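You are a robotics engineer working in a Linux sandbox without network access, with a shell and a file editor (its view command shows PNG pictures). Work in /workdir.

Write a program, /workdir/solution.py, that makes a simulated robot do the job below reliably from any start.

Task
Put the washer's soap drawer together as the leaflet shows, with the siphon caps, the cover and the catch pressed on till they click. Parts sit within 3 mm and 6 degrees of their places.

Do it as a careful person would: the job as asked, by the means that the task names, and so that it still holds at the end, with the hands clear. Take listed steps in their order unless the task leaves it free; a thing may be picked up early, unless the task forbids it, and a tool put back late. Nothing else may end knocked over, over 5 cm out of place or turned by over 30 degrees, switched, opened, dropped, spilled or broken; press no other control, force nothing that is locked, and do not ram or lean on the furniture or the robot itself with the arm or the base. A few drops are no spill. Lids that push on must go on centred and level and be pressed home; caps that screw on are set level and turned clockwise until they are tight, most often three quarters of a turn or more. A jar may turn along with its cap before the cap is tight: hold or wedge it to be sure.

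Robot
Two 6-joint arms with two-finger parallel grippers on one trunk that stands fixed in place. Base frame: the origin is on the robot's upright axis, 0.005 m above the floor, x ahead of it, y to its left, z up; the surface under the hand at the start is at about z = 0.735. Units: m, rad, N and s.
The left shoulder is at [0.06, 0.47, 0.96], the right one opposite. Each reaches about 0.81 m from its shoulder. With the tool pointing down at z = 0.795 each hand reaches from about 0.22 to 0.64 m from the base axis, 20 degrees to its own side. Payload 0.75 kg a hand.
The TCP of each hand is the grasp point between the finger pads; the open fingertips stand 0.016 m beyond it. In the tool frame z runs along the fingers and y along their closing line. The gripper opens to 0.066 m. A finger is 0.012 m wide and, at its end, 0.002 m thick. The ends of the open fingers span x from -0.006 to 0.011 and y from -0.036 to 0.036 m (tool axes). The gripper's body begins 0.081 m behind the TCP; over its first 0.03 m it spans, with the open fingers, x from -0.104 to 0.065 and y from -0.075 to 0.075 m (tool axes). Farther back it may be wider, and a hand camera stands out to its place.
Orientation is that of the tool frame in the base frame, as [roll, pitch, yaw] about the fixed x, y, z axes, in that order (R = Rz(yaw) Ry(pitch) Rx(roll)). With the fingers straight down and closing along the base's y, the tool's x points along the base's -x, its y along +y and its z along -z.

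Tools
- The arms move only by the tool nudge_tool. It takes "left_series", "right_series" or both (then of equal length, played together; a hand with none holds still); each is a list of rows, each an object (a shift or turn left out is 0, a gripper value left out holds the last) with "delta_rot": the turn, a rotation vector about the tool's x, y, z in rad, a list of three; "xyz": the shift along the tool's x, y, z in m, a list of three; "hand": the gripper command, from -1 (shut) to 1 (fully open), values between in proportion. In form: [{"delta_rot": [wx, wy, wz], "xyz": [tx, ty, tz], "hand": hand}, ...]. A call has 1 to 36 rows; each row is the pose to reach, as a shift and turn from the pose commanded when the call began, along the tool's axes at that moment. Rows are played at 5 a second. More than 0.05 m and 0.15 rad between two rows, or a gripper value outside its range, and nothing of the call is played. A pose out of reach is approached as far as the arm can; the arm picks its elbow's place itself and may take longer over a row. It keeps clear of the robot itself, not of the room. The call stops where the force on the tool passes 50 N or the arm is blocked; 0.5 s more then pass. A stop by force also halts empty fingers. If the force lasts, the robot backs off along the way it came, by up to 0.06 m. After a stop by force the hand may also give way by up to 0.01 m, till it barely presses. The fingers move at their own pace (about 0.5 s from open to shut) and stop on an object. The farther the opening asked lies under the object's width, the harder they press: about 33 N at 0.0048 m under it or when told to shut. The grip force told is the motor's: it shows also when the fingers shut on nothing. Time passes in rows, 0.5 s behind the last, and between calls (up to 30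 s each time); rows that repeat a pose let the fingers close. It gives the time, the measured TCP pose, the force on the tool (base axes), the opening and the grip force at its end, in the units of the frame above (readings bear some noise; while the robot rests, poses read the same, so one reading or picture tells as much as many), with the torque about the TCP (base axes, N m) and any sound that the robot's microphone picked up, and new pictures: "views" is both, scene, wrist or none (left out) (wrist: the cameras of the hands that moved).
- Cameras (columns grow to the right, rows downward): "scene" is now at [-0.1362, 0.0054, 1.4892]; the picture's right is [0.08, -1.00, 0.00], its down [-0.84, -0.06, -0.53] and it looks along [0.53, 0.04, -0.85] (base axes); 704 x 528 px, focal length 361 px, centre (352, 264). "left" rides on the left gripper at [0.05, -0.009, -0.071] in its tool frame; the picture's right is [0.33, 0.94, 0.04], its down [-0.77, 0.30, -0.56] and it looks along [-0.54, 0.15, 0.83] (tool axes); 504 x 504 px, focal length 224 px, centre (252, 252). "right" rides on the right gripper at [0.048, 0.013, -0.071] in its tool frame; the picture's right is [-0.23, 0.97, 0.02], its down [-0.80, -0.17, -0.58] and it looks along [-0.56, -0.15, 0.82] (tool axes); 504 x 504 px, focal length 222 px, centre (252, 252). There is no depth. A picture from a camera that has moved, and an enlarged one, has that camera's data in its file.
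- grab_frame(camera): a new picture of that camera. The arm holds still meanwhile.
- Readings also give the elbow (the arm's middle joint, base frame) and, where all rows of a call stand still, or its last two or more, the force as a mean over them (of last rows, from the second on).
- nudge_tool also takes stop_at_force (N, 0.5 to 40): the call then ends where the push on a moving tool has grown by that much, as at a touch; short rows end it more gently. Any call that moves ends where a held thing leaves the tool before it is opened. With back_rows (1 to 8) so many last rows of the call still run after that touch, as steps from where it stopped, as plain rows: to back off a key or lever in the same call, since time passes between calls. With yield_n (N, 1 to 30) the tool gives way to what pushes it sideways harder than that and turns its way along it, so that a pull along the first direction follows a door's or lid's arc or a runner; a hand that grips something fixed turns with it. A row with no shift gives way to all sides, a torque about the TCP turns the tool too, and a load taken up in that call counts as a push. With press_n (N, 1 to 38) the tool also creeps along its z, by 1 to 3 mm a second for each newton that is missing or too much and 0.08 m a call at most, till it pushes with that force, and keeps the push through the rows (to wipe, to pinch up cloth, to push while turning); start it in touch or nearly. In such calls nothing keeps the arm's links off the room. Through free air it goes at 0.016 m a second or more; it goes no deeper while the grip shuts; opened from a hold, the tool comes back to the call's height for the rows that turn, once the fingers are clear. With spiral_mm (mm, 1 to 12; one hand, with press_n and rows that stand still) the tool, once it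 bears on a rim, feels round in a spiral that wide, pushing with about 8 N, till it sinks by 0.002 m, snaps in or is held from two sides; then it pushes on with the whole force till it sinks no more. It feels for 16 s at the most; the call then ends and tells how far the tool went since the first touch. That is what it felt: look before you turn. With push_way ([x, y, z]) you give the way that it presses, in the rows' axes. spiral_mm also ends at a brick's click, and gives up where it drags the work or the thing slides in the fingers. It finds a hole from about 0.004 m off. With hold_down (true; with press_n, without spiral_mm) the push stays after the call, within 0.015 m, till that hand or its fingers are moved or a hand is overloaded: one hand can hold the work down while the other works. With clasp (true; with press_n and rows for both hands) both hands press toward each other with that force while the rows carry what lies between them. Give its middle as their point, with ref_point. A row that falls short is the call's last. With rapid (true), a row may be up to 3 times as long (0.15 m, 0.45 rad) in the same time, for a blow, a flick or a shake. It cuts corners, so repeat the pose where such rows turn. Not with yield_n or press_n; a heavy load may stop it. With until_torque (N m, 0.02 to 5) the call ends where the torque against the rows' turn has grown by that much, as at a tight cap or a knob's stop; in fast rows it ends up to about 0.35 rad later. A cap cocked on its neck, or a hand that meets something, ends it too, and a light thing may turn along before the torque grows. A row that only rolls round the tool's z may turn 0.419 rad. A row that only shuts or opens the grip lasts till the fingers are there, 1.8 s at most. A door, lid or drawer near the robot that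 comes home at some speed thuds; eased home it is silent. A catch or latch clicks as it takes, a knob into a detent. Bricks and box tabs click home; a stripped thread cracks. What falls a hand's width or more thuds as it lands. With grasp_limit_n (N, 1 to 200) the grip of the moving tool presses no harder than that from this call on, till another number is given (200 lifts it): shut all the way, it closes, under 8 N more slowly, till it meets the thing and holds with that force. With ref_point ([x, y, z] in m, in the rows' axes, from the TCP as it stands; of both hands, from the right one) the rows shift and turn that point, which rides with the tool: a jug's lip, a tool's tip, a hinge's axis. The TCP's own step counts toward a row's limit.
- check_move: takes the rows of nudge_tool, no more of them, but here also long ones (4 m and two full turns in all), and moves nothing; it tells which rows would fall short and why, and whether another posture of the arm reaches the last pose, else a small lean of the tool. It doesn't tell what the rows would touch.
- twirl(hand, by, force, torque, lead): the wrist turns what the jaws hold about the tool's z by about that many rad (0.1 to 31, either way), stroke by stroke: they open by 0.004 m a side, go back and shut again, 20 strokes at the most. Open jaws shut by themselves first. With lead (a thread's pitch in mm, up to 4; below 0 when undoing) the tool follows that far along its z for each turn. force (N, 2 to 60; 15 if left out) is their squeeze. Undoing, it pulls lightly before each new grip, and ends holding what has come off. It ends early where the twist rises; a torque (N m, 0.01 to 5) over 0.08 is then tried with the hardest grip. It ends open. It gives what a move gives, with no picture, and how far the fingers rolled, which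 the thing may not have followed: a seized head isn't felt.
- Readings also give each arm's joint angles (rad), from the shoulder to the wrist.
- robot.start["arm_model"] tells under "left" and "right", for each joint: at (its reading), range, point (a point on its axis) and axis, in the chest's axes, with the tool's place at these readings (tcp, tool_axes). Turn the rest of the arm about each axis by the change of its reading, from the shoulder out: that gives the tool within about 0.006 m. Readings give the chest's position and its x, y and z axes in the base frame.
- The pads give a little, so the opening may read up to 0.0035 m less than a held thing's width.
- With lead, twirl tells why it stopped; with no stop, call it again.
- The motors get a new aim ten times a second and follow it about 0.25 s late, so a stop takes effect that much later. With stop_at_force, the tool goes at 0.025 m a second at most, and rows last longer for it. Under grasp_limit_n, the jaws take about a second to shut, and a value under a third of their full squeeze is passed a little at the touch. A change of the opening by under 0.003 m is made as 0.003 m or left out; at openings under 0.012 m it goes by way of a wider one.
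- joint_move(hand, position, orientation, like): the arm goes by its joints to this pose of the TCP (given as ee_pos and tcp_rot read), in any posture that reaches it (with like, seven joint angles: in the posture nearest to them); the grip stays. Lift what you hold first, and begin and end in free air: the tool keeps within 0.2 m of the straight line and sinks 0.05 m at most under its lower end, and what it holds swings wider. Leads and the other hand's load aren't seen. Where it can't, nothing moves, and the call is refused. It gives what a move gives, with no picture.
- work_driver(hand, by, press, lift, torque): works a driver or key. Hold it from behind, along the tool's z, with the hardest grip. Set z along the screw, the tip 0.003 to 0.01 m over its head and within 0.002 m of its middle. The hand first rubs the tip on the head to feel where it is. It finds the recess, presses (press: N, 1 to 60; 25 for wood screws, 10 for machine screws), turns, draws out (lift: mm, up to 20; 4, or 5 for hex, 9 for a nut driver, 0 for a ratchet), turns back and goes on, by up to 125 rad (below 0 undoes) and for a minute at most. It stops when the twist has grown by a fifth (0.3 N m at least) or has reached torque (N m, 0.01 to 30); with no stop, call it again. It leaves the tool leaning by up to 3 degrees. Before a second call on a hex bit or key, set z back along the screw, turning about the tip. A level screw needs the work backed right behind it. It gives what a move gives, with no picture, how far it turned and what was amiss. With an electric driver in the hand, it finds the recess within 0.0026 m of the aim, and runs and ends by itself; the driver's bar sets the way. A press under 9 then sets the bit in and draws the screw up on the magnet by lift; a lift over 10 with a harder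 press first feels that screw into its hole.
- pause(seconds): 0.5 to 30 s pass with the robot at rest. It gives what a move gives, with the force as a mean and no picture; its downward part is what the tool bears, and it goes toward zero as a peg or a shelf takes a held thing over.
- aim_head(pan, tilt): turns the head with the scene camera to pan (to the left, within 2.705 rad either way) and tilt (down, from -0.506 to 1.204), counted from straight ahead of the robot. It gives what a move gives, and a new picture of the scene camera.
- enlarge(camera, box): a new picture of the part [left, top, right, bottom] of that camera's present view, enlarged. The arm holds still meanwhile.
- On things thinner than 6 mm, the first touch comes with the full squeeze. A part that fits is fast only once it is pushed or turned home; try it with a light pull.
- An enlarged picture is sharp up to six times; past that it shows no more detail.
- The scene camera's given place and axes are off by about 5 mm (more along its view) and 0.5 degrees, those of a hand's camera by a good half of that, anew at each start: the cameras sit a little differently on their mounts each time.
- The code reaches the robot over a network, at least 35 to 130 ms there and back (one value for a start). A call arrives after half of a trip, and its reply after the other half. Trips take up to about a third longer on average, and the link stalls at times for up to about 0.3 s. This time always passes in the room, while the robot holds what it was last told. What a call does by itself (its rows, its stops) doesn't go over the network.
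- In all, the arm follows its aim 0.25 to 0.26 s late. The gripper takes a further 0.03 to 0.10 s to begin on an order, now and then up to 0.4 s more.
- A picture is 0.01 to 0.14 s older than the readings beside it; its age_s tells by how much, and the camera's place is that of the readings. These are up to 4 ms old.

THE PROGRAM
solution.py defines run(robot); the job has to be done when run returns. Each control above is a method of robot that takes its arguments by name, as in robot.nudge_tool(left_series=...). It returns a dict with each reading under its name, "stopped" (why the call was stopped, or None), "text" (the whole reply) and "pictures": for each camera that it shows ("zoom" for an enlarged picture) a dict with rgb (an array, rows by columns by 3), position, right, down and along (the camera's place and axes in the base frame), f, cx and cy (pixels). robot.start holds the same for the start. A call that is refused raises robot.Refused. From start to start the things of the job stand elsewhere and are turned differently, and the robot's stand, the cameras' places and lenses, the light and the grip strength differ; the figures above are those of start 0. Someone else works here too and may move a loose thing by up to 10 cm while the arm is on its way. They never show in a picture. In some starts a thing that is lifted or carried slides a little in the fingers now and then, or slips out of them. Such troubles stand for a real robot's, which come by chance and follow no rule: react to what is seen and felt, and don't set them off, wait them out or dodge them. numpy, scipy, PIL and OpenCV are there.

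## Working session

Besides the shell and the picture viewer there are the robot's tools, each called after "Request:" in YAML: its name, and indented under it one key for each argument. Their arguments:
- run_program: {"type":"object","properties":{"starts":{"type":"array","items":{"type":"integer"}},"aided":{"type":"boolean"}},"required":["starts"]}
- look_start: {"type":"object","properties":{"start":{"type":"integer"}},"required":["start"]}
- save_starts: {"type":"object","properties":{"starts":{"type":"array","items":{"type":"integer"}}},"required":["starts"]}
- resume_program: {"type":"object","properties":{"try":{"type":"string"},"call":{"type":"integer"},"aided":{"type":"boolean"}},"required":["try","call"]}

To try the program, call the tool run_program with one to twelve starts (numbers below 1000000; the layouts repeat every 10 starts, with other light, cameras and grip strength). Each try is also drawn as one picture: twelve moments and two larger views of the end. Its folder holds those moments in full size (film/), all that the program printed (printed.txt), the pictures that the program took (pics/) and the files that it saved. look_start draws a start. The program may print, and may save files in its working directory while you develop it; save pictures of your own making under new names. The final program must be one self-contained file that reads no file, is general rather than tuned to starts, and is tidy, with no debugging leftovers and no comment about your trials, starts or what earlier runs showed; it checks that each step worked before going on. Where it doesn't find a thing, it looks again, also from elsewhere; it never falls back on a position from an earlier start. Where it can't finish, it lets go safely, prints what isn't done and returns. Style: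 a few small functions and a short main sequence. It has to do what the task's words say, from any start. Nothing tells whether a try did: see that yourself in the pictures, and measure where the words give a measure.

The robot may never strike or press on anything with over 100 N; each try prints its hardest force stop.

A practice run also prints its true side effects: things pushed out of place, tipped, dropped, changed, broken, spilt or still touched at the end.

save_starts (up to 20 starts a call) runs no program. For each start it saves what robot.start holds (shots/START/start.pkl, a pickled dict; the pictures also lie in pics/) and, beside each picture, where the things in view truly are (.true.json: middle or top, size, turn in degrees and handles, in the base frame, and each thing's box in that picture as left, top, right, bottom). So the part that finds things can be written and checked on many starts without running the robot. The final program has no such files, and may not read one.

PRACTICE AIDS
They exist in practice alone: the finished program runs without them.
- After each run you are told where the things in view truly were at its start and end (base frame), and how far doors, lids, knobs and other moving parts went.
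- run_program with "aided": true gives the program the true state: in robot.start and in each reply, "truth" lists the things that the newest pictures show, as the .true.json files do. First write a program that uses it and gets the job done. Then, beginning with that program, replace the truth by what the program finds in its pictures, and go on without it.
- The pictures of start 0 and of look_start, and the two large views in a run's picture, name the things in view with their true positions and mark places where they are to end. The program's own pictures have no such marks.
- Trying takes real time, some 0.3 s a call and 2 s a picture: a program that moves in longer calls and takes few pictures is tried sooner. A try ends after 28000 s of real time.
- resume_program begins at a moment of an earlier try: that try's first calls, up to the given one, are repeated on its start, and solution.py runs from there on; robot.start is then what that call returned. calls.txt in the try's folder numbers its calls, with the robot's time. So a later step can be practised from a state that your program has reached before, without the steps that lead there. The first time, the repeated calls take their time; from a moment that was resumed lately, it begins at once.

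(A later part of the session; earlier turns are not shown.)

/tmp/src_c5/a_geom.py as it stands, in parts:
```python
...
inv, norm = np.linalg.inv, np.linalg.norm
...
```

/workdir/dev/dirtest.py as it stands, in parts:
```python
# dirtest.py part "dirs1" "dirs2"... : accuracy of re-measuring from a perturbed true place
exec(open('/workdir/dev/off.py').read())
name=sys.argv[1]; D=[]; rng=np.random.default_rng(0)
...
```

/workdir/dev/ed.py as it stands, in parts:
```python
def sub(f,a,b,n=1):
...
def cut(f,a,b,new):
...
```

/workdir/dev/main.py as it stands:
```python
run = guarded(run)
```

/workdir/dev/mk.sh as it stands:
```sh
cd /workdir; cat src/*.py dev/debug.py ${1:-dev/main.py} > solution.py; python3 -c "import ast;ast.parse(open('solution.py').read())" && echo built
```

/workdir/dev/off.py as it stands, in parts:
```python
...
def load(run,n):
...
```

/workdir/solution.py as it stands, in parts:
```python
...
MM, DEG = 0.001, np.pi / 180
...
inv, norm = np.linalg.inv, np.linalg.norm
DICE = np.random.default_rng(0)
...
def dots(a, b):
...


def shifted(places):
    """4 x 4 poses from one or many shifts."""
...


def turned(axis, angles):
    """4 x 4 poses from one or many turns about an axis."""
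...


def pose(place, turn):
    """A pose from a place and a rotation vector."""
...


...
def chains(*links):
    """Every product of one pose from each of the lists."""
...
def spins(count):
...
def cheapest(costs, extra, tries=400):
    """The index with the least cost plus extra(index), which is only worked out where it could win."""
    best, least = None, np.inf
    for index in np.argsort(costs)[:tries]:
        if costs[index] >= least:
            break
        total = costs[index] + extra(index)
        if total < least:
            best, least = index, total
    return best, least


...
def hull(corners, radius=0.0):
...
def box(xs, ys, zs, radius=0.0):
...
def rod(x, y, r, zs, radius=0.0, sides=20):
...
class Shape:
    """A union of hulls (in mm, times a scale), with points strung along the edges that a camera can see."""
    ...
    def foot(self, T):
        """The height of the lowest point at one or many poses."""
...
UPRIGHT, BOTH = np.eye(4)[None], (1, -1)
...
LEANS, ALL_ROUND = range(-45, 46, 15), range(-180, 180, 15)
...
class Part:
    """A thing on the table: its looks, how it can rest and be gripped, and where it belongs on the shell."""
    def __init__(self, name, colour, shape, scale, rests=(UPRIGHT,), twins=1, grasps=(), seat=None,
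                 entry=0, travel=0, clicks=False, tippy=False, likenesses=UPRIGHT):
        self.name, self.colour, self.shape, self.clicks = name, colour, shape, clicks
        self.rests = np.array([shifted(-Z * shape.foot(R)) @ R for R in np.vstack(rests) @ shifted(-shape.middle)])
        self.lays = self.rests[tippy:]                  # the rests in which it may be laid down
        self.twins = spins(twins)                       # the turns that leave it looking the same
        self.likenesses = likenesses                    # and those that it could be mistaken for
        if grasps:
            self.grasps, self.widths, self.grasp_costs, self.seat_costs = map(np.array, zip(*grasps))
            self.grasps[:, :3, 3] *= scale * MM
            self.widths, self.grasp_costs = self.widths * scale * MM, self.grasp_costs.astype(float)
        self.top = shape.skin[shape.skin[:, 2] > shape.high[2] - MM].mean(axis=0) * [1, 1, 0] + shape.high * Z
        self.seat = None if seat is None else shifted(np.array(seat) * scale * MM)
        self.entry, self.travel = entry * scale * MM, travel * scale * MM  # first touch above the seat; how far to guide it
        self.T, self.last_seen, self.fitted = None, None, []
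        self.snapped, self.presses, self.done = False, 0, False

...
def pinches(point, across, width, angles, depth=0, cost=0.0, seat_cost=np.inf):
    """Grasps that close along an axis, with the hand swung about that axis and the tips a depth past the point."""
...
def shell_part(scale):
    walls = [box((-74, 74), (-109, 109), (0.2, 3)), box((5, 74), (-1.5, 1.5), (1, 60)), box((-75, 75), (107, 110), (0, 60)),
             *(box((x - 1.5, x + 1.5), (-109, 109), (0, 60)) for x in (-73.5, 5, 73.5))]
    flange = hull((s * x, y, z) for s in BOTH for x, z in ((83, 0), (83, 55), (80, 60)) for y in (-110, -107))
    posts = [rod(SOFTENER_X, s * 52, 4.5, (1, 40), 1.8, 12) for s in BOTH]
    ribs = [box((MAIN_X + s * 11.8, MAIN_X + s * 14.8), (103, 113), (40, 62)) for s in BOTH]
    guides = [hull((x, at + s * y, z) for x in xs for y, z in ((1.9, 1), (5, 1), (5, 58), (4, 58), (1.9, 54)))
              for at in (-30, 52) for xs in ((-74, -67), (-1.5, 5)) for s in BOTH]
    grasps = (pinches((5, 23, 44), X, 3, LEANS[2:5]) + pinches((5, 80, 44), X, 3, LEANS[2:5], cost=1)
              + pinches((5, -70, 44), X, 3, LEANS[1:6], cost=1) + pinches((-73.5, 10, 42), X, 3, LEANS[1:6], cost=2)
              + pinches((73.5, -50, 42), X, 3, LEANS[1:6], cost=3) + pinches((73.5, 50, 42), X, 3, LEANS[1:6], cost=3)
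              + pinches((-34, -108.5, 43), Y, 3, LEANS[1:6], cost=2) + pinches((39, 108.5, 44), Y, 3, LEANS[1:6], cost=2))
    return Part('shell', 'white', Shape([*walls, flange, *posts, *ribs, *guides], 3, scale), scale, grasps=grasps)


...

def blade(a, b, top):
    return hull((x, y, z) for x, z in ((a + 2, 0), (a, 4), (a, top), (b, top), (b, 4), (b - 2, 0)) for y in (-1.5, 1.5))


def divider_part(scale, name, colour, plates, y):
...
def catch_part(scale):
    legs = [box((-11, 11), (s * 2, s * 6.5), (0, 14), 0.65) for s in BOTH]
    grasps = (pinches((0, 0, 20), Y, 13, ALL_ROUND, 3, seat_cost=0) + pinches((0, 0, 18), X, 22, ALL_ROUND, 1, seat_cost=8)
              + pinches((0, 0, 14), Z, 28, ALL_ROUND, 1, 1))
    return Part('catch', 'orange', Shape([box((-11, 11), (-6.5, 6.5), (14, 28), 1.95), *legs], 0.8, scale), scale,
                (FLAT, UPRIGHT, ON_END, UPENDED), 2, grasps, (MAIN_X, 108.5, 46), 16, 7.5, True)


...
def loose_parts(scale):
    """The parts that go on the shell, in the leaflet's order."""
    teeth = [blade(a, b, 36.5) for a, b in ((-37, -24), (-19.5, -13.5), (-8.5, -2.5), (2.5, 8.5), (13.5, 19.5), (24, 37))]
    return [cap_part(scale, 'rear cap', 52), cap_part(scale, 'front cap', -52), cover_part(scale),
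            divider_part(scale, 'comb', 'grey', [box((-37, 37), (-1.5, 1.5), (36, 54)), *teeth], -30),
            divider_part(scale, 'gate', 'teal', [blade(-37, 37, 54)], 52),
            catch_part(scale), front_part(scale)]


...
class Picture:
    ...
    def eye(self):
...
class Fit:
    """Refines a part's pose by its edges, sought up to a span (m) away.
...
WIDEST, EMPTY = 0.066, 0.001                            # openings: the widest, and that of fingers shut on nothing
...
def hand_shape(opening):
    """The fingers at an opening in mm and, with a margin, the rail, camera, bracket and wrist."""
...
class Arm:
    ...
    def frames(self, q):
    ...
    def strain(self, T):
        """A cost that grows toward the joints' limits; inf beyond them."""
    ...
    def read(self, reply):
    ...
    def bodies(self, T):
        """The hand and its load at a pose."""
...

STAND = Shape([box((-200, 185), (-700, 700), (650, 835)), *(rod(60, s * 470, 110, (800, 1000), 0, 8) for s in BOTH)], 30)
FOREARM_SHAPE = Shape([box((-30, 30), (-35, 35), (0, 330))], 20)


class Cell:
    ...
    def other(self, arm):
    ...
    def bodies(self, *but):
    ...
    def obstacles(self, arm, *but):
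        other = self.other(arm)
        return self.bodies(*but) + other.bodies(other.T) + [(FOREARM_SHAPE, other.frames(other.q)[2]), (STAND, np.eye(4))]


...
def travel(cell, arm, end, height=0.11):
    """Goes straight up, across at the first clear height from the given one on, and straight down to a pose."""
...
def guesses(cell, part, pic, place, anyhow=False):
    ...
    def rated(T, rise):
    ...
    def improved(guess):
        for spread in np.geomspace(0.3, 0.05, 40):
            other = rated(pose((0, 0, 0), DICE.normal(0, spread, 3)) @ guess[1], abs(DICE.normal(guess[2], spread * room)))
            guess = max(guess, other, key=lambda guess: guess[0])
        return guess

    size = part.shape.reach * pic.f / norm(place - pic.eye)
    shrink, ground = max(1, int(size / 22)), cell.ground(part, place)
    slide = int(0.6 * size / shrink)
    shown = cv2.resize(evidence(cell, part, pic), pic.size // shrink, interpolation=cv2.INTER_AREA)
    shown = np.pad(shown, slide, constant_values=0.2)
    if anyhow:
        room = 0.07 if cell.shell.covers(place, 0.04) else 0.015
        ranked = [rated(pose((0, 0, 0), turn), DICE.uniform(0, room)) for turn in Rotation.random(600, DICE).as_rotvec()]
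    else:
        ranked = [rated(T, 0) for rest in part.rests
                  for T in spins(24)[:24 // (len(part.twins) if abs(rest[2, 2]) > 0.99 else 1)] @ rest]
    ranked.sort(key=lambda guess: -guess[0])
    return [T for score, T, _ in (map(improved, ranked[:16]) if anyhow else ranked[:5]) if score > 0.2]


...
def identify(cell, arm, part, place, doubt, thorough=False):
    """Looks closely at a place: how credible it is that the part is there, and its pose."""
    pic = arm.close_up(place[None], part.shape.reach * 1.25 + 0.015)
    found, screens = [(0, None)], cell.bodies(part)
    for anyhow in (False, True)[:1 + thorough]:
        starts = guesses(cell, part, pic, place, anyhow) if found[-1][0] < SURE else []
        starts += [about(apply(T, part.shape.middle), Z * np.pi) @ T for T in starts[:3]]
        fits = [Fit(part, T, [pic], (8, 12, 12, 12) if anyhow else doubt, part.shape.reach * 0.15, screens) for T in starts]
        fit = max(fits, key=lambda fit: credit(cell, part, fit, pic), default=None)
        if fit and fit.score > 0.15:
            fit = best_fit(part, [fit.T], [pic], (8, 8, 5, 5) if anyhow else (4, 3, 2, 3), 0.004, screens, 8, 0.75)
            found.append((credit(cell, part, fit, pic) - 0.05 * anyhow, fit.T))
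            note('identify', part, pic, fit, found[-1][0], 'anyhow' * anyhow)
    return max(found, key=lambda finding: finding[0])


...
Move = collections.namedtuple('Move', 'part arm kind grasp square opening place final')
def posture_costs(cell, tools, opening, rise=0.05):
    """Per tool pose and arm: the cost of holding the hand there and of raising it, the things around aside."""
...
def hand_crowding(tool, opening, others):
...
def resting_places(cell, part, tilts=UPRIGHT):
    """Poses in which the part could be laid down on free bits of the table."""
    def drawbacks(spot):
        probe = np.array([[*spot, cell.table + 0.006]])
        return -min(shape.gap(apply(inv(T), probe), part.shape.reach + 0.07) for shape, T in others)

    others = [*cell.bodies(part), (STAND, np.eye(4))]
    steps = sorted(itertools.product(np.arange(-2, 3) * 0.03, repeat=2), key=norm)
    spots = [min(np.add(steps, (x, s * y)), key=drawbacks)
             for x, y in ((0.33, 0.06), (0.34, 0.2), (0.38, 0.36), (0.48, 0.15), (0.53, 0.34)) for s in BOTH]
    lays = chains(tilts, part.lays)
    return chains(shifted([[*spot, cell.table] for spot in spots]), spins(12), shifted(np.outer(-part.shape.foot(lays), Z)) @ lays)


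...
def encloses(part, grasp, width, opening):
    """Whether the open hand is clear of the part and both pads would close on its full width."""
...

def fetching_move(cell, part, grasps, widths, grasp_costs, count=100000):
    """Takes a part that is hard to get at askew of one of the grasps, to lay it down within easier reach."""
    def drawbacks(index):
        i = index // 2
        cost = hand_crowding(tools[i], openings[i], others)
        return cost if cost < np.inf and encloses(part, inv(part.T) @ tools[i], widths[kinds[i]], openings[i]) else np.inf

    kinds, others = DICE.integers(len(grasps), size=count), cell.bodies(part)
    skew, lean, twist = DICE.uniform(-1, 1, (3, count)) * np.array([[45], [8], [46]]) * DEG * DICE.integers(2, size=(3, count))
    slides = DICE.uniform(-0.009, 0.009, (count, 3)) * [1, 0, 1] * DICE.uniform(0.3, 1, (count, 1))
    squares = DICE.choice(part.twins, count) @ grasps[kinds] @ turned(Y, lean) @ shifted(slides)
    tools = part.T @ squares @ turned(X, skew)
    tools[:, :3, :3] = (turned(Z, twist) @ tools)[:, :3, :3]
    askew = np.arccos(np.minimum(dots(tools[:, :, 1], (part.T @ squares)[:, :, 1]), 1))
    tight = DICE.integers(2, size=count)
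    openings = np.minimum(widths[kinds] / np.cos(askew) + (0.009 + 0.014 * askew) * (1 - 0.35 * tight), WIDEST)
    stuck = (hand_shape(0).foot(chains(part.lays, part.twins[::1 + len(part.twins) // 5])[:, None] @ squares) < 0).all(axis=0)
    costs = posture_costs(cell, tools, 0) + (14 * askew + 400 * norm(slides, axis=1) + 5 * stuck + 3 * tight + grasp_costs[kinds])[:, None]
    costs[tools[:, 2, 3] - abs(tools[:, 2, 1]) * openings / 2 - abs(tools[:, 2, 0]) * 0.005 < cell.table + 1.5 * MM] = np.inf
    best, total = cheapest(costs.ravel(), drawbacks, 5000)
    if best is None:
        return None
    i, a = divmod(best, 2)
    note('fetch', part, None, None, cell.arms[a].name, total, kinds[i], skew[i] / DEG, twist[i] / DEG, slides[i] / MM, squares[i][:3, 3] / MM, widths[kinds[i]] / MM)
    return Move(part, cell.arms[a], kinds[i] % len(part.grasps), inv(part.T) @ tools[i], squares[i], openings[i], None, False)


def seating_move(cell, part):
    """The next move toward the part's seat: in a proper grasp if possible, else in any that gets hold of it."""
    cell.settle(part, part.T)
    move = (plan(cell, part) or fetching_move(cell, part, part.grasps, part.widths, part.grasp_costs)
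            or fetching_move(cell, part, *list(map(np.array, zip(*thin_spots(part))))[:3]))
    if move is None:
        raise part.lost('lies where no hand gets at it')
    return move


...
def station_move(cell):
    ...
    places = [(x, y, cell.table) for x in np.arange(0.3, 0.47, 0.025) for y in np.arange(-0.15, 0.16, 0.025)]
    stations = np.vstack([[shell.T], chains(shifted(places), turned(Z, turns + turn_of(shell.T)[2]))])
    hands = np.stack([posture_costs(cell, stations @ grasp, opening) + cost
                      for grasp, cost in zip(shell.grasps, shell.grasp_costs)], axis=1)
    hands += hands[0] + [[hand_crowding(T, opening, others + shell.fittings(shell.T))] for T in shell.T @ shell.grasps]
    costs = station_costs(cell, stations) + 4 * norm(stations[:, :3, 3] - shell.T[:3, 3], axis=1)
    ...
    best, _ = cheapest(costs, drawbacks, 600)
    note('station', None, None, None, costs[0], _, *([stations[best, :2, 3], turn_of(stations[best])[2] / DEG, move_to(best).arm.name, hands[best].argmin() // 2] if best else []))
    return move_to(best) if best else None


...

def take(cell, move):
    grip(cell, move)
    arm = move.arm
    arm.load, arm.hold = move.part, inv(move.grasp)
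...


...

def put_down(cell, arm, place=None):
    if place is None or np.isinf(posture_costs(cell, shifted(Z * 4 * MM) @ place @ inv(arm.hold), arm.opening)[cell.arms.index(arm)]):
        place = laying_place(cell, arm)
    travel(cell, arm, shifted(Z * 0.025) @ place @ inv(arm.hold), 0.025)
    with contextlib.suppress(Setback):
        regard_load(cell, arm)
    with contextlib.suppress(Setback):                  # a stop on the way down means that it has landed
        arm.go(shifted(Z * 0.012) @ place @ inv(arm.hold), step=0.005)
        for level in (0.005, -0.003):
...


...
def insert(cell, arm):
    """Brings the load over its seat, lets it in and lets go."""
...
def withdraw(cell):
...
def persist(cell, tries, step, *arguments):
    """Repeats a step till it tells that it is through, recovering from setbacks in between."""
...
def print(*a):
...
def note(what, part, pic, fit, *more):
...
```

```bash
cd /workdir && cat src/i_seat.py src/j_main.py; cat dev/odd.py dev/lg.sh dev/ed.py; ls runs | tail -12; df -h . | tail -1
```

```text
# ---------------------------------------------------------------- seating the parts

def sight(cell, eye, part):
    """Measures the shell and a part at its seat with one arm's camera, so that the arm's errors cancel."""
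    shell, other = cell.shell, cell.other(eye)
    holder = other if other.load else eye
    pics = [eye.close_up(landmarks(part, holder.T @ holder.hold if holder.load else shell.T @ part.seat), 0.02),
            eye.close_up(landmarks(shell), 0.01)]
    for pic in pics:
        pic.riders.append((hand_shape(round(other.opening / MM)), inv(pic.T) @ other.T))
    if relocate(cell, eye, shell, (5, 4, 1.5, 3), pics, 0.7) > 0.025:
        raise Setback('the shell has moved')
    if holder.load:
        regard_load(cell, holder, pics[0])
    else:
        fit = measure(cell, part, [shell.T @ part.seat], pics[:1], (1, 5, 2, 2))
        part.T = fit.T if fit.score > 0.3 else None
    note('sight', part, None, None, eye.name, *(state(cell, holder, part) if part.T is not None else []))


def watch(cell, eye, part):
    """Takes a camera to where it sees the shell and a part's seat from the side."""
    shell = cell.shell
    side = np.array([0.7, 0.3, 0] if abs(part.seat[1, 3]) > 0.08 else [0.3, 0.65, 0]) + DICE.normal(0, 0.15, 3)
    side *= np.sign(apply(inv(shell.T), eye.shoulder))
    points = np.vstack([landmarks(shell), landmarks(part, shifted(Z * part.entry) @ shell.T @ part.seat)])
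    view(cell, eye, points, 0.24, Z + shell.T[:3, :3] @ side, [shell, part])


def misplacement(cell, part, T):
    """How far a pose of the part is from its seat: the shift in the shell's axes, and the angle."""
    T = inv(cell.shell.T @ part.seat) @ T
    tilt = np.arccos(min(T[2, 2], 1))
    return T[:3, 3], tilt if len(part.twins) > 2 else norm(turn_of(T @ part.twins), axis=1).min()


def steer(cell, arm, offset, free=True, wiggle=0.0):
    """Shifts the load toward an offset from its seat, wiggling it by an angle; returns the offset that it gets to."""
    place = apply(cell.shell.T @ arm.load.seat, offset)
    goal = shifted(place - (arm.target @ arm.hold)[:3, 3]) @ arm.target
    turns = np.array([0, 1, 1, -1, -1, 0.5, 0.5, -0.4, -0.4, 0] if wiggle else [0]) * wiggle
    arm.go(*(about(place, Z * turn) @ goal for turn in turns), step=0.008, free=free)
    note('steer', None, None, None, offset / MM, *state(cell, arm, arm.load)[:2])
    return misplacement(cell, arm.load, arm.T @ arm.hold)[0]


def perched(cell, eye, part):
    """The offset and angle of a load that sticks. On the rim its height is known, which tells its distance."""
    sight(cell, eye, part)
    offset, angle = misplacement(cell, part, part.T)
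    ray = apply(inv(cell.shell.T @ part.seat), (eye.T @ eye.mount)[:3, 3]) - offset
    return offset - ray / ray[2] * np.clip(offset[2] - part.entry, 0, 0.005), angle


def feel_in(cell, arm, eye):
    """Lowers the load with a light push, rubbing it about wherever it sticks; tells whether it has gone in."""
    part, aside, wiggle, rubs = arm.load, np.zeros(3), 0, 0
    soft = (inv(cell.shell.T) @ arm.frames(arm.q)[0])[:3, 1]  # the way in which the arm yields most
    *beside, height = steer(cell, arm, Z * (part.entry + 0.003))
    if norm(beside) > 0.005:
        return False
    top = arm.T[2, 3]
    while not arm.snapped and height > part.entry - part.travel:
        depth = 0.005 if height > part.entry - 0.008 else min(0.01, height + 0.004)
        before, height = height, steer(cell, arm, aside + Z * (height - depth), False, wiggle)[2]
        if height < before - 1.5 * MM:
            aside, wiggle, rubs = aside * 0.7, 0, max(0, rubs - 1)
            continue
        offset, angle = perched(cell, eye, part)
        push = np.sign(DICE.normal(0, 0.5 * MM, 3) - offset) * [1, 1, 0]
        aside += MM * (0.7 * push + 1.5 * soft * (soft @ push) - Z * (arm.force[2] < 1.5))
        wiggle = DICE.choice(BOTH) * min(2 * DEG, 0.003 / part.shape.reach)
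        height, rubs = misplacement(cell, part, part.T)[0][2], rubs + 1
        if rubs > 12 or angle > 4 * DEG:
            break
    sight(cell, eye, part)
    seen_in = misplacement(cell, part, part.T)[0][2] < part.entry - part.travel + 1.5 * MM
    return arm.snapped or seen_in and top - arm.T[2, 3] > part.travel - MM


def insert(cell, arm):
    """Brings the load over its seat, lets it in and lets go."""
    def hovering(gap):
        return shifted(Z * (part.travel + gap)) @ seat_poses(cell, part)[twin] @ inv(arm.hold)

    part, twin, arm.snapped = arm.load, seating_twin(cell, arm), False
    travel(cell, arm, hovering(0.03), 0.03)
    regard_load(cell, arm)
    eye = arm
    for attempt in range(4):
        if attempt >= 2 or part.shape.reach > 0.08:    # a large part hides too much from its own hand's camera
            eye = cell.other(arm)
            watch(cell, eye, part)
        sight(cell, eye, part)
        for gap in (0.018, 0.009):
            arm.go(hovering(gap))
            sight(cell, eye, part)
        if feel_in(cell, arm, eye):
            cell.shell.fitted.append(part)
            release(arm)
            part.snapped = arm.snapped
            return
        steer(cell, arm, Z * (part.entry + 0.03))
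    raise Setback(f'the {part.name} does not go in')


def hover_over(cell, part):
    """Brings the hand that is best placed upright over a part on the shell, with the shell in its view."""
    def drawbacks(index):
        a, i = divmod(index, len(tools))
        lenses[a].T = shifted(Z * 0.04) @ tools[i] @ cell.arms[a].mount
        return hand_crowding(tools[i], 0, cell.bodies(part)) + 2 * (1 - lenses[a].shows(landmarks(cell.shell)).mean())

    top, lenses = apply(cell.shell.T @ part.seat, part.top), [arm.lens() for arm in cell.arms]
    tools = chains([shifted(top)], spins(12), turned(Y, np.array([180, 170, 160]) * DEG), spins(24))
    costs = np.concatenate([np.maximum(arm.strain(tools), arm.strain(shifted(Z * 0.04) @ tools)) + 60 * (1 + tools[:, 2, 2])
                            + 0.2 * abs(arm.joints(tools) - arm.q).sum(axis=1) for arm in cell.arms])
    best, _ = cheapest(costs + DICE.uniform(0, 0.3, len(costs)), drawbacks)
    if best is None:
        raise Setback(f'no hand gets on top of the {part.name}')
    arm = cell.arms[best // len(tools)]
    park(cell, cell.other(arm))
    arm.set_opening(0.04)
    travel(cell, arm, shifted(Z * 0.04) @ tools[best % len(tools)], 0.05)
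    return arm


def press(cell, arm, part):
    """Pushes on the part's top with shut fingers, harder and harder, till it snaps."""
    top = apply(part.T, part.top)
    arm.set_opening(0)
    arm.snapped = False
    for gap in (0.015, 0.006, 0):
        arm.shift(top + Z * gap - arm.T[:3, 3], free=gap > 0)
    touching = arm.aim
    way = -Z + 0.8 * (cell.shell.middle - top) * [1, 1, 0]  # a little inward, so that the shell cannot tip
    for force in range(6, 49 if part.clicks else 15, 4):
        arm.play([touching + arm.lean(way * force)] * 2)
        note('press', None, None, None, force, (arm.T[:3, 3] - top) / MM, arm.force)
        if arm.snapped or norm(arm.force) > (25 if part.snapped else 39):
            break
    arm.play(np.linspace(arm.aim, touching, 4))
    part.snapped, part.presses = part.snapped or arm.snapped, part.presses + 1
    arm.shift(Z * 0.035)
    arm.set_opening(0.04)


def in_place(cell, eye, part):
    """Whether a part on the shell is all the way in; None if it does not show on its seat at all."""
    sight(cell, eye, part)
    shift, angle = misplacement(cell, part, part.T) if part.T is not None else (np.ones(3), 1)
    if norm(shift[:2]) > 0.005 or angle > 12 * DEG:
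        return None
    return max(norm(shift[:2]), shift[2]) < 0.0025 and angle < 5 * DEG


def inspect(cell, part):
    """Checks a part on the shell from the side; one that neither camera finds there counts as loose again."""
    for eye in sorted(cell.arms, key=lambda arm: norm(arm.T[:3, 3] - cell.shell.middle)):
        park(cell, cell.other(eye))
        watch(cell, eye, part)
        if (verdict := in_place(cell, eye, part)) is not None:
            return verdict
    cell.shell.fitted.remove(part)
    part.last_seen, part.snapped = cell.shell.middle, False
    raise Setback(f'the {part.name} is not on its seat')


def finish(cell, part):
    """Presses a part home where it needs that, and checks that it sits in its place."""
    if part.clicks or not inspect(cell, part):
        arm = hover_over(cell, part)
        if in_place(cell, arm, part) is not None:
            press(cell, arm, part)
        if not (part.clicks and in_place(cell, arm, part) or inspect(cell, part)):
            raise Setback(f'the {part.name} has not gone home')
        if part.clicks and not part.snapped and part.presses < 3:
            raise Setback(f'the {part.name} has not clicked')
    part.done = True


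# ---------------------------------------------------------------- the job

def prepare(cell):
    """Calibrates the arms and finds the things on the table."""
    calibrate(cell)
    find_leaflet(cell)
    search(cell, [thing for thing in cell.things if thing is not cell.leaflet])
    return True


def advance(cell, part):
    """Takes the next step toward having the part in its place; tells whether it is there."""
    needed = [cell.shell] if part in cell.shell.fitted else [cell.shell, part]
    search(cell, needed)
    for thing in needed:
        if thing.T is None:
            raise Setback(f'the {thing.name} is not to be seen')
    if part in cell.shell.fitted:
        finish(cell, part)
    elif move := station_move(cell):
        slide(cell, move)
    else:
        move = seating_move(cell, part)
        take(cell, move)
        if move.final:
            insert(cell, move.arm)
        else:
            put_down(cell, move.arm, move.place)
    return part.done


def withdraw(cell):
    recover(cell)
    for arm in cell.arms:
        park(cell, arm)
    return True


def persist(cell, tries, step, *arguments):
    """Repeats a step till it tells that it is through, recovering from setbacks in between."""
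    shaken = False
    for _ in range(tries):
        try:
            if shaken:
                recover(cell)
            shaken = False
            if step(cell, *arguments):
                return True
        except Setback as setback:
            print(f'Setback: {setback}.')
            shaken = True
    return False


def run(robot):
    cell = Cell(robot)
    if persist(cell, 3, prepare):
        all(persist(cell, 14, advance, part) for part in cell.loose)
    persist(cell, 3, withdraw)
    left = [part.name for part in cell.loose if not part.done]
    print(f"Not done: {', '.join(left)}." if left else 'The soap drawer is assembled.')
# odd.py RUN : only the steps with setbacks or many sights, and the last true offsets
import sys,re,glob
for d in sum([sorted(glob.glob(f'/workdir/runs/{a}*')) for a in sys.argv[1:]],[]):
    steps=[['prep','[0]',0,'']];last={}
    for l in open(d+'/out.txt'):
        w=l.split()
        if len(w)<2: continue
        if w[1]=='STEP': steps.append([' '.join(w[2:]),w[0],0,''])
        elif w[1]=='sight': steps[-1][2]+=1
        elif w[1]=='Setback:': steps[-1][3]+=' !'+re.sub(r'the (left|right) arm stopped: stopped in|\(\w+ hand\):| the','',' '+' '.join(w[2:]))[:44].strip()
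        elif w[1]=='TOLD' and 'heard' in l and 'snap' not in l: steps[-1][3]+=' '+re.search(r"heard: ([^']*)",l)[1]
    print(d.split('/')[-1],steps[1][1] if len(steps)>1 else '',' | '.join(f'{n}{c}s{s}{t}' for n,c,s,t in steps if t or s>9)[:420])
# lg.sh RUN fromcall tocall [exclude-regex]
grep -v "TOLD \['stops so" /workdir/runs/$1/out.txt | awk -F'[][]' -v a=$2 -v b=${3:-99999} '$2>=a && $2<=b' | grep -v -E "${4:-measure shell|press}" | sed -e 's/ yaw [-0-9/]* tilt [0-9/]*//' -e 's/  */ /g' -e 's/ moved .*//' -e 's/\[ /[/g' -e 's/ \]/]/g' | cut -c1-${W:-130}
def sub(f,a,b,n=1):
    f='/workdir/'+(f if '/' in f else 'src/'+f+'.py');s=open(f).read()
    assert s.count(a)>=1 and (n!=1 or s.count(a)==1),(f,s.count(a),a[:60]);open(f,'w').write(s.replace(a,b))
def cut(f,a,b,new):
    f='/workdir/'+(f if '/' in f else 'src/'+f+'.py');s=open(f).read();i=s.index(a);j=s.index(b,i+1) if b else len(s);open(f,'w').write(s[:i]+new+s[j:])
038_start59
038_start61
039_start178
039_start55
039_start62
039_start63
039_start64
039_start65
039_start66
039_start67
039_start68
039_start69
/dev/vda        252G   12G   70G  14% /
```

```bash
cd /workdir && cp -r src /tmp/src_c6 && python3 dev/odd.py 039 && grep -n "shell has moved" runs/039_start178/out.txt; awk 'length>120{print FILENAME":"FNR": "length}' src/*.py; python3 -m pyflakes --version; python3 -m pycodestyle --version
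```

```text
039_start178 [83] rear cap[141]s0 !shell has moved. | front[514]s0 !front does not lie as planned.
039_start55 [147] 
039_start62 [111] front[518]s0 !front does not lie as planned. | front[524]s0 !front does not lie as planned.
039_start63 [97] comb[269]s0 !comb does not lie as planned. | comb[272]s11
039_start64 [116] front[528]s0 !front does not lie as planned.
039_start65 [131] catch[383]s0 !catch does not lie as planned.
039_start66 [75] 
039_start67 [60] 
039_start68 [84] front cap[196]s10
039_start69 [87] cover[258]s0 !cover is not where it was.
76:[159] Setback: the shell has moved.
src/b_parts.py:33: 124
src/b_parts.py:79: 124
src/b_parts.py:89: 122
src/b_parts.py:124: 123
src/b_parts.py:151: 122
src/e_cell.py:3: 121
src/e_cell.py:46: 122
src/f_see.py:50: 123
src/f_see.py:61: 121
src/f_see.py:88: 124
src/f_see.py:127: 121
src/f_see.py:221: 128
src/g_plan.py:38: 131
src/g_plan.py:107: 261
src/g_plan.py:144: 122
src/g_plan.py:147: 127
src/g_plan.py:155: 126
src/g_plan.py:156: 139
src/g_plan.py:157: 125
src/g_plan.py:162: 165
src/g_plan.py:163: 126
src/g_plan.py:223: 179
src/h_handle.py:18: 160
src/h_handle.py:107: 134
src/i_seat.py:116: 124
python3.13: No module named pyflakes
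python3.13: No module named pycodestyle
```

```bash
cd /workdir && W=170 sh dev/lg.sh 039_start178 141 200 "press|steer" | head -50
```

```text
[141] STEP rear cap
[141] station 3.27 3.45
[141] plan rear cap right 2.55 18 [(3, 0, 1.2, 39, [0.6, -0.38]), (3, 0, 1.4, 45, [0.29, 0.01])]
[144] #49 measure rear cap 0.87/114 err[4 -1 0]
[146] #50 measure rear cap 0.81/115 err[4 -1 0]
[151] at grasp rear cap [0.27 -0.84 -0.47]
[152] closed rear cap 25.7 36.6
[154] #51 measure rear cap 0.79/116 err[4 -1 -1]
[157] #52 measure rear cap 0.74/116 err[3 0 0]
[159] #53 measure shell 0.62/299 err[4 -1 0]
[159] Setback: the shell has moved.
[162] #54 measure rear cap 0.83/116 err[5 -2 0]
[165] down [0.99 -0.06 1.7]
[168] STEP rear cap
[168] station 5.09 5.37
[168] plan rear cap right 0.808 6 [(1, 0, 0.4, 15, [0.59, -0.4]), (1, 0, 0.5, 15, [0.36, 0.02])]
[172] #55 measure rear cap 0.81/90 err[4 -2 -1]
[174] #56 measure rear cap 0.83/94 err[4 -2 0]
[179] at grasp rear cap [0.39 0.06 -0.1]
[180] closed rear cap 25.7 36.6
[182] #57 measure rear cap 0.80/97 err[4 -1 -1]
[185] #58 measure rear cap 0.65/100 err[4 -1 -1]
[187] #59 measure shell 0.81/811 err[4 -1 -1]
[187] #60 measure rear cap 0.64/97 err[4 -1 -1]
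[187] sight rear cap right [-0.4 0.3 67.4 -0.4 0.5 0.] [0.4 1.9 2.4] TRUE [-0.8 -0.9 66.1]
[190] #61 measure shell 0.76/726 err[4 -2 -1]
[190] #62 measure rear cap 0.70/96 err[3 0 -1]
[190] sight rear cap right [-2.8 -2.1 53.1 -0. 0.1 0.] [-0.1 -0.3 1.8] TRUE [-4.1 -3.5 52.1]
[193] #63 measure shell 0.80/670 err[4 -2 -1]
[193] #64 measure rear cap 0.67/94 err[4 -1 -2]
[193] sight rear cap right [2.2 0.2 47.1 -0.2 -0.4 0.] [0.5 1. 2.8] TRUE [1.2 -1.1 46.1]
[200] #65 measure shell 0.80/421 err[4 -2 -1]
[200] #66 measure rear cap 0.71/97 err[4 0 -1]
[200] sight rear cap right [0.8 0.2 13.3 -0.4 -0.3 0.] [1.5 1.5 2.1] TRUE [-0.8 -0.9 12.1]
```

```bash
cd /workdir && ls shots | wc -l && python3 - <<'E'
import json,cv2,numpy as np,glob
ims=[]
for s in range(150,162):
    f=f'shots/{s}/pics/000_scene.png'
    fs=glob.glob(f'shots/{s}/pics/*scene*.png')
    im=cv2.imread(fs[0]); t=json.load(open(glob.glob(f'shots/{s}/pics/*scene*.true.json')[0]))
    t=t if isinstance(t,list) else t.get('things')
    b=[x for x in t if x['name']=='leaflet'][0]['box']
    l,tp,r,bt=[int(v) for v in b]; l=max(l,0);tp=max(tp,0)
    ims.append(cv2.resize(im[tp:bt,l:r],(330,220),interpolation=cv2.INTER_CUBIC))
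cv2.imwrite('/tmp/leaf.png',np.vstack([np.hstack(ims[i:i+4]) for i in (0,4,8)]))
E
```

```text
100Traceback (most recent call last):
  File "<stdin>", line 8, in <module>
IndexError: list index out of range
```

View /tmp/leaf.png

```text
The path /tmp/leaf.png does not exist. Please provide a valid path.
```

```bash
cd /workdir && python3 - <<'E'
import pickle,cv2,numpy as np,glob
ims=[]
for d in sorted(glob.glob('runs/039*')+glob.glob('runs/038*'))[:20]:
    ns=[n for n in pickle.load(open(d+'/notes.pkl','rb')) if n['what']=='leaflet']
    if not ns: continue
    n=ns[0];p=n['pics'][0];im=cv2.imdecode(p['jpg'],1)[...,::-1]
    T=n['T'];C=np.linalg.inv(p['T'])
    pts=np.array([[.104,.222,.285,1],[.104,-.222,.285,1],[0,-.222,0,1],[0,.222,0,1]])@T.T@C.T
    uv=pts[:,:2]/pts[:,2:3]*p['f']+[p['cx'],p['cy']]
    H=cv2.getPerspectiveTransform(np.float32(uv),np.float32([[0,0],[300,0],[300,200],[0,200]]))
    ims.append(cv2.warpPerspective(im,H,(300,200)))
while len(ims)%5: ims.append(ims[0]*0)
cv2.imwrite('/tmp/leaf.png',np.vstack([np.hstack(ims[i:i+5]) for i in range(0,len(ims),5)]))
E
```

```text
(no output)
```

View /tmp/leaf.png

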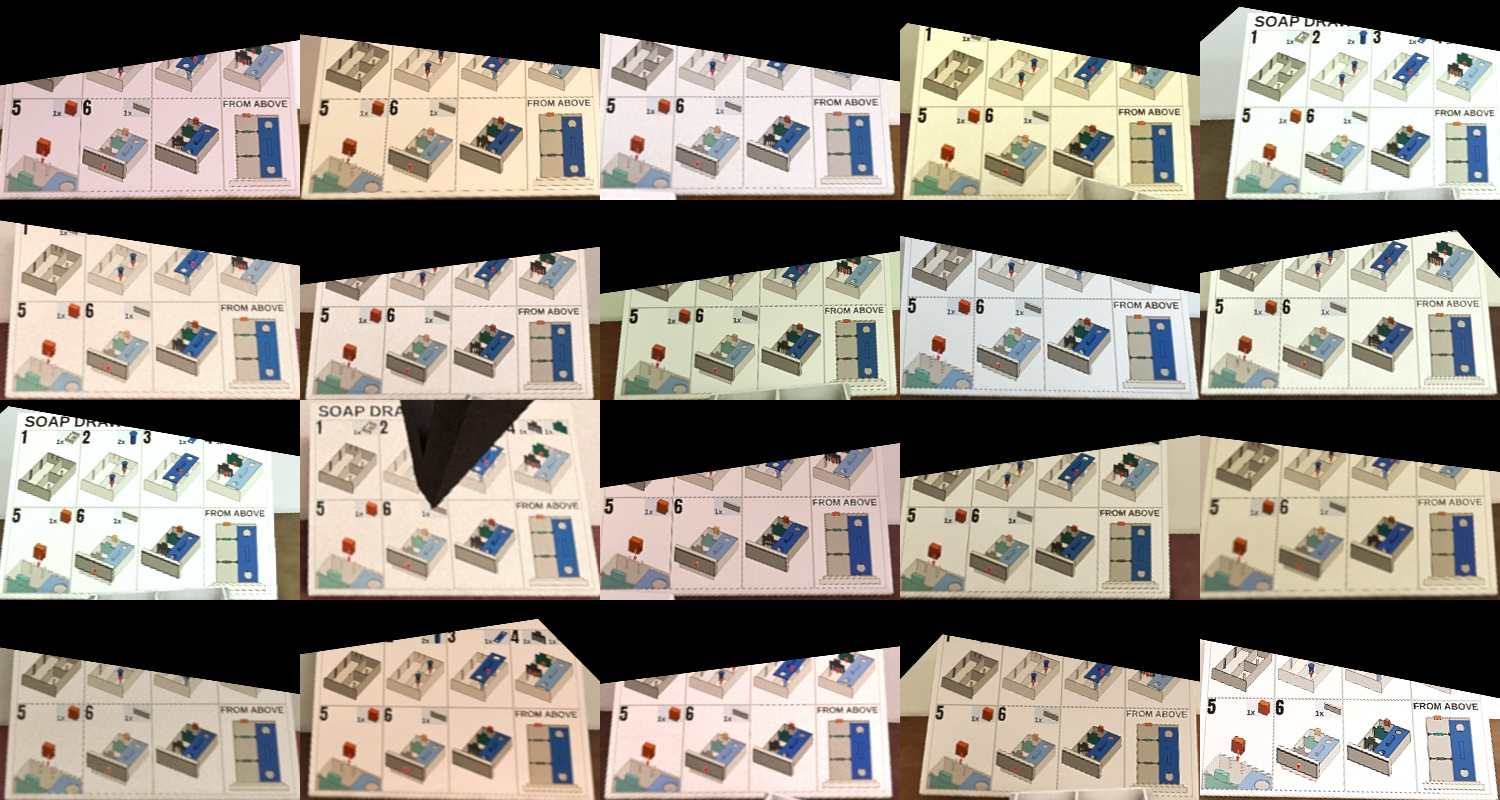

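```bash
cd /workdir && cat > /tmp/tidy.py <<'E'
import sys; sys.path.insert(0,'/workdir/dev')
from ed import sub, cut
sub('b_parts', """        self.entry, self.travel = entry * scale * MM, travel * scale * MM  # first touch above the seat; how far to guide it
""", """        self.entry = entry * scale * MM                 # how high above its seat it first touches
        self.travel = travel * scale * MM               # how far the hand guides it from there
""")
sub('b_parts', """    walls = [box((-74, 74), (-109, 109), (0.2, 3)), box((5, 74), (-1.5, 1.5), (1, 60)), box((-75, 75), (107, 110), (0, 60)),
             *(box""", """    walls = [box((-74, 74), (-109, 109), (0.2, 3)),
             box((5, 74), (-1.5, 1.5), (1, 60)), box((-75, 75), (107, 110), (0, 60)),
             *(box""")
cut('b_parts', "    grasps = (pinches((5, 23, 44)", "    return Part('shell'", """    steep, wide = LEANS[2:5], LEANS[1:6]
    holds = [((5, 23, 44), X, steep, 0), ((5, 80, 44), X, steep, 1), ((5, -70, 44), X, wide, 1),
             ((-73.5, 10, 42), X, wide, 2), ((73.5, -50, 42), X, wide, 3), ((73.5, 50, 42), X, wide, 3),
             ((-34, -108.5, 43), Y, wide, 2), ((39, 108.5, 44), Y, wide, 2)]
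    grasps = [grasp for point, across, leans, cost in holds for grasp in pinches(point, across, 3, leans, cost=cost)]
""")
sub('b_parts', """def blade(a, b, top):
    return hull((x, y, z) for x, z in ((a + 2, 0), (a, 4), (a, top), (b, top), (b, 4), (b - 2, 0)) for y in (-1.5, 1.5))
""", """def blade(a, b, top):
    outline = (a + 2, 0), (a, 4), (a, top), (b, top), (b, 4), (b - 2, 0)
    return hull((x, y, z) for x, z in outline for y in (-1.5, 1.5))
""")
sub('b_parts', """    grasps = (pinches((0, 0, 20), Y, 13, ALL_ROUND, 3, seat_cost=0) + pinches((0, 0, 18), X, 22, ALL_ROUND, 1, seat_cost=8)
""", """    grasps = (pinches((0, 0, 20), Y, 13, ALL_ROUND, 3, seat_cost=0)
              + pinches((0, 0, 18), X, 22, ALL_ROUND, 1, seat_cost=8)
""")
sub('b_parts', """    teeth = [blade(a, b, 36.5) for a, b in ((-37, -24), (-19.5, -13.5), (-8.5, -2.5), (2.5, 8.5), (13.5, 19.5), (24, 37))]
""", """    spans = (-37, -24), (-19.5, -13.5), (-8.5, -2.5), (2.5, 8.5), (13.5, 19.5), (24, 37)
    teeth = [blade(a, b, 36.5) for a, b in spans]
""")
sub('e_cell', """STAND = Shape([box((-200, 185), (-700, 700), (650, 835)), *(rod(60, s * 470, 110, (800, 1000), 0, 8) for s in BOTH)], 30)
""", """STAND = Shape([box((-200, 185), (-700, 700), (650, 835)),
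               *(rod(60, s * 470, 110, (800, 1000), 0, 8) for s in BOTH)], 30)
""")
sub('e_cell', """        return self.bodies(*but) + other.bodies(other.T) + [(FOREARM_SHAPE, other.frames(other.q)[2]), (STAND, np.eye(4))]
""", """        forearm = FOREARM_SHAPE, other.frames(other.q)[2]
        return [*self.bodies(*but), *other.bodies(other.T), forearm, (STAND, np.eye(4))]
""")
sub('f_see', """            other = rated(pose((0, 0, 0), DICE.normal(0, spread, 3)) @ guess[1], abs(DICE.normal(guess[2], spread * room)))
            guess = max(guess, other, key=lambda guess: guess[0])
""", """            turn, rise = DICE.normal(0, spread, 3), abs(DICE.normal(guess[2], spread * room))
            guess = max(guess, rated(pose((0, 0, 0), turn) @ guess[1], rise), key=lambda guess: guess[0])
""")
sub('f_see', """        ranked = [rated(pose((0, 0, 0), turn), DICE.uniform(0, room)) for turn in Rotation.random(600, DICE).as_rotvec()]
""", """        turns = Rotation.random(600, DICE).as_rotvec()
        ranked = [rated(pose((0, 0, 0), turn), DICE.uniform(0, room)) for turn in turns]
""")
sub('f_see', """        fits = [Fit(part, T, [pic], (8, 12, 12, 12) if anyhow else doubt, part.shape.reach * 0.15, screens) for T in starts]
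""", """        rough, fine = ((8, 12, 12, 12), (8, 8, 5, 5)) if anyhow else (doubt, (4, 3, 2, 3))
        fits = [Fit(part, T, [pic], rough, part.shape.reach * 0.15, screens) for T in starts]
""")
sub('f_see', "[pic], (8, 8, 5, 5) if anyhow else (4, 3, 2, 3), 0.004", "[pic], fine, 0.004")
sub('g_plan', """    return chains(shifted([[*spot, cell.table] for spot in spots]), spins(12), shifted(np.outer(-part.shape.foot(lays), Z)) @ lays)
""", """    lays = shifted(np.outer(-part.shape.foot(lays), Z)) @ lays
    return chains(shifted([[*spot, cell.table] for spot in spots]), spins(12), lays)
""")
cut('g_plan', "def fetching_move", "def seating_move", '''def askew_grasps(part, grasps):
    """The grasps varied at random: the square grasps, the tool poses askew of them, and how far each was shifted."""
    count = len(grasps)
    skew, lean, twist = DICE.uniform(-1, 1, (3, count)) * [[45], [8], [46]] * DEG * DICE.integers(2, size=(3, count))
    slides = DICE.uniform(-0.009, 0.009, (count, 3)) * [1, 0, 1] * DICE.uniform(0.3, 1, (count, 1))
    squares = DICE.choice(part.twins, count) @ grasps @ turned(Y, lean) @ shifted(slides)
    tools = part.T @ squares @ turned(X, skew)
    tools[:, :3, :3] = (turned(Z, twist) @ tools)[:, :3, :3]
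    return squares, tools, norm(slides, axis=1)


def fetching_move(cell, part, grasps, widths, grasp_costs, count=100000):
    """Takes a part that is hard to get at askew of one of the grasps, to lay it down within easier reach."""
    def drawbacks(index):
        i = index // 2
        cost = hand_crowding(tools[i], openings[i], others)
        holds = cost < np.inf and encloses(part, inv(part.T) @ tools[i], widths[kinds[i]], openings[i])
        return cost if holds else np.inf

    kinds, others = DICE.integers(len(grasps), size=count), cell.bodies(part)
    squares, tools, slides = askew_grasps(part, grasps[kinds])
    askew = np.arccos(np.minimum(dots(tools[:, :, 1], (part.T @ squares)[:, :, 1]), 1))
    tight = DICE.integers(2, size=count)
    openings = np.minimum(widths[kinds] / np.cos(askew) + (0.009 + 0.014 * askew) * (1 - 0.35 * tight), WIDEST)
    lays = chains(part.lays, part.twins[::1 + len(part.twins) // 5])
    stuck = (hand_shape(0).foot(lays[:, None] @ squares) < 0).all(axis=0)  # it could not be laid down level
    costs = 14 * askew + 400 * slides + 5 * stuck + 3 * tight + grasp_costs[kinds]
    costs = costs[:, None] + posture_costs(cell, tools, 0)
    lower_tips = tools[:, 2, 3] - abs(tools[:, 2, 1]) * openings / 2 - abs(tools[:, 2, 0]) * 0.005
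    costs[lower_tips < cell.table + 1.5 * MM] = np.inf
    best = cheapest(costs.ravel(), drawbacks, 5000)
    if best is None:
        return None
    i, a = divmod(best, 2)
    kind, grasp = kinds[i] % len(part.grasps), inv(part.T) @ tools[i]
    note('fetch', part, None, None, cell.arms[a].name, kinds[i], askew[i] / DEG, slides[i] / MM, squares[i][:3, 3] / MM, widths[kinds[i]] / MM)
    return Move(part, cell.arms[a], kind, grasp, squares[i], openings[i], None, False)


''')
sub('a_geom', "    return best, least\n", "    return best\n")
sub('a_geom', '''"""The index with the least cost plus extra(index), which is only worked out where it could win."""''',
    '''"""The index with the least cost plus extra(index), which is only worked out where it could win; or None."""''')
for f in ('e_cell','g_plan','i_seat'): sub(f, "best, _ = cheapest", "best = cheapest", 0)
sub('g_plan', "costs[0], _, *(", "costs[0], *(")
sub('h_handle', """def put_down(cell, arm, place=None):
    if place is None or np.isinf(posture_costs(cell, shifted(Z * 4 * MM) @ place @ inv(arm.hold), arm.opening)[cell.arms.index(arm)]):
        place""", '''def put_down(cell, arm, place=None):
    """Lays the load on the table: at the place given, if the hand gets it there as it holds it now."""
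    def within_reach():
        tool = shifted(Z * 4 * MM) @ place @ inv(arm.hold)
        return posture_costs(cell, tool, arm.opening)[cell.arms.index(arm)] < np.inf

    if place is None or not within_reach():
        place''')
sub('h_handle', "def take(cell, move):\n", 'def take(cell, move):\n    """Grips a part, lifts it and checks that it is in the hand."""\n')
sub('i_seat', """    costs = np.concatenate([np.maximum(arm.strain(tools), arm.strain(shifted(Z * 0.04) @ tools)) + 60 * (1 + tools[:, 2, 2])
""", """    above = shifted(Z * 0.04) @ tools
    costs = np.concatenate([np.maximum(arm.strain(tools), arm.strain(above)) + 60 * (1 + tools[:, 2, 2])
""")
sub('i_seat', "lenses[a].T = shifted(Z * 0.04) @ tools[i] @", "lenses[a].T = above[i] @")
sub('i_seat', "travel(cell, arm, shifted(Z * 0.04) @ tools[best % len(tools)], 0.05)", "travel(cell, arm, above[best % len(tools)], 0.05)")
sub('j_main', """    if persist(cell, 3, prepare):
        all(persist(cell, 14, advance, part) for part in cell.loose)
""", """    if persist(cell, 3, prepare):
        for part in cell.loose:
            if not persist(cell, 14, advance, part):
                break
""")
sub('j_main', "def withdraw(cell):\n", 'def withdraw(cell):\n    """Lets go of everything and takes both hands clear."""\n')
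E
python3 /tmp/tidy.py && cat > dev/final.sh <<'E'
cd /workdir; cat src/*.py | grep -v -E "^\s*note\(" > solution.py
python3 - <<'P'
import ast, builtins
s=open('/workdir/solution.py').read(); t=ast.parse(s)
loads={n.id for n in ast.walk(t) if isinstance(n,ast.Name) and isinstance(n.ctx,ast.Load)}
attrs={n.attr for n in ast.walk(t) if isinstance(n,ast.Attribute) and isinstance(n.ctx,ast.Load)}
stores={n.id for n in ast.walk(t) if isinstance(n,ast.Name) and isinstance(n.ctx,ast.Store)}|{n.name for n in ast.walk(t) if isinstance(n,(ast.FunctionDef,ast.ClassDef,ast.ExceptHandler))}|{n.arg for n in ast.walk(t) if isinstance(n,ast.arg)}|{(n.asname or n.name) for n in ast.walk(t) if isinstance(n,ast.alias)}
print('undefined',loads-stores-set(dir(builtins))); print('unused',stores-loads-attrs)
print('unused attrs',{n.attr for n in ast.walk(t) if isinstance(n,ast.Attribute) and isinstance(n.ctx,ast.Store)}-attrs)
for f in ast.walk(t):
    if isinstance(f,ast.FunctionDef):
        l={n.id for n in ast.walk(f) if isinstance(n,ast.Name) and isinstance(n.ctx,ast.Load)}
        st={n.id for n in ast.walk(f) if isinstance(n,ast.Name) and isinstance(n.ctx,ast.Store)}|{n.arg for n in ast.walk(f) if isinstance(n,ast.arg)}
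        if st-l-{'_'}: print(f.name,st-l)
print('lines',s.count('\n'),'long',[i+1 for i,l in enumerate(s.split('\n')) if len(l)>120])
P
E
sh dev/final.sh; grep -n -E "note|open\(|truth|pickle|DBG" solution.py
```

```text
undefined set()
unused {'__init__', 'run', '_'}
unused attrs set()
lines 1685 long []
```

```bash
cd /workdir && cp solution.py /tmp/final_v1.py && sh dev/mk.sh
```

```text
built
```

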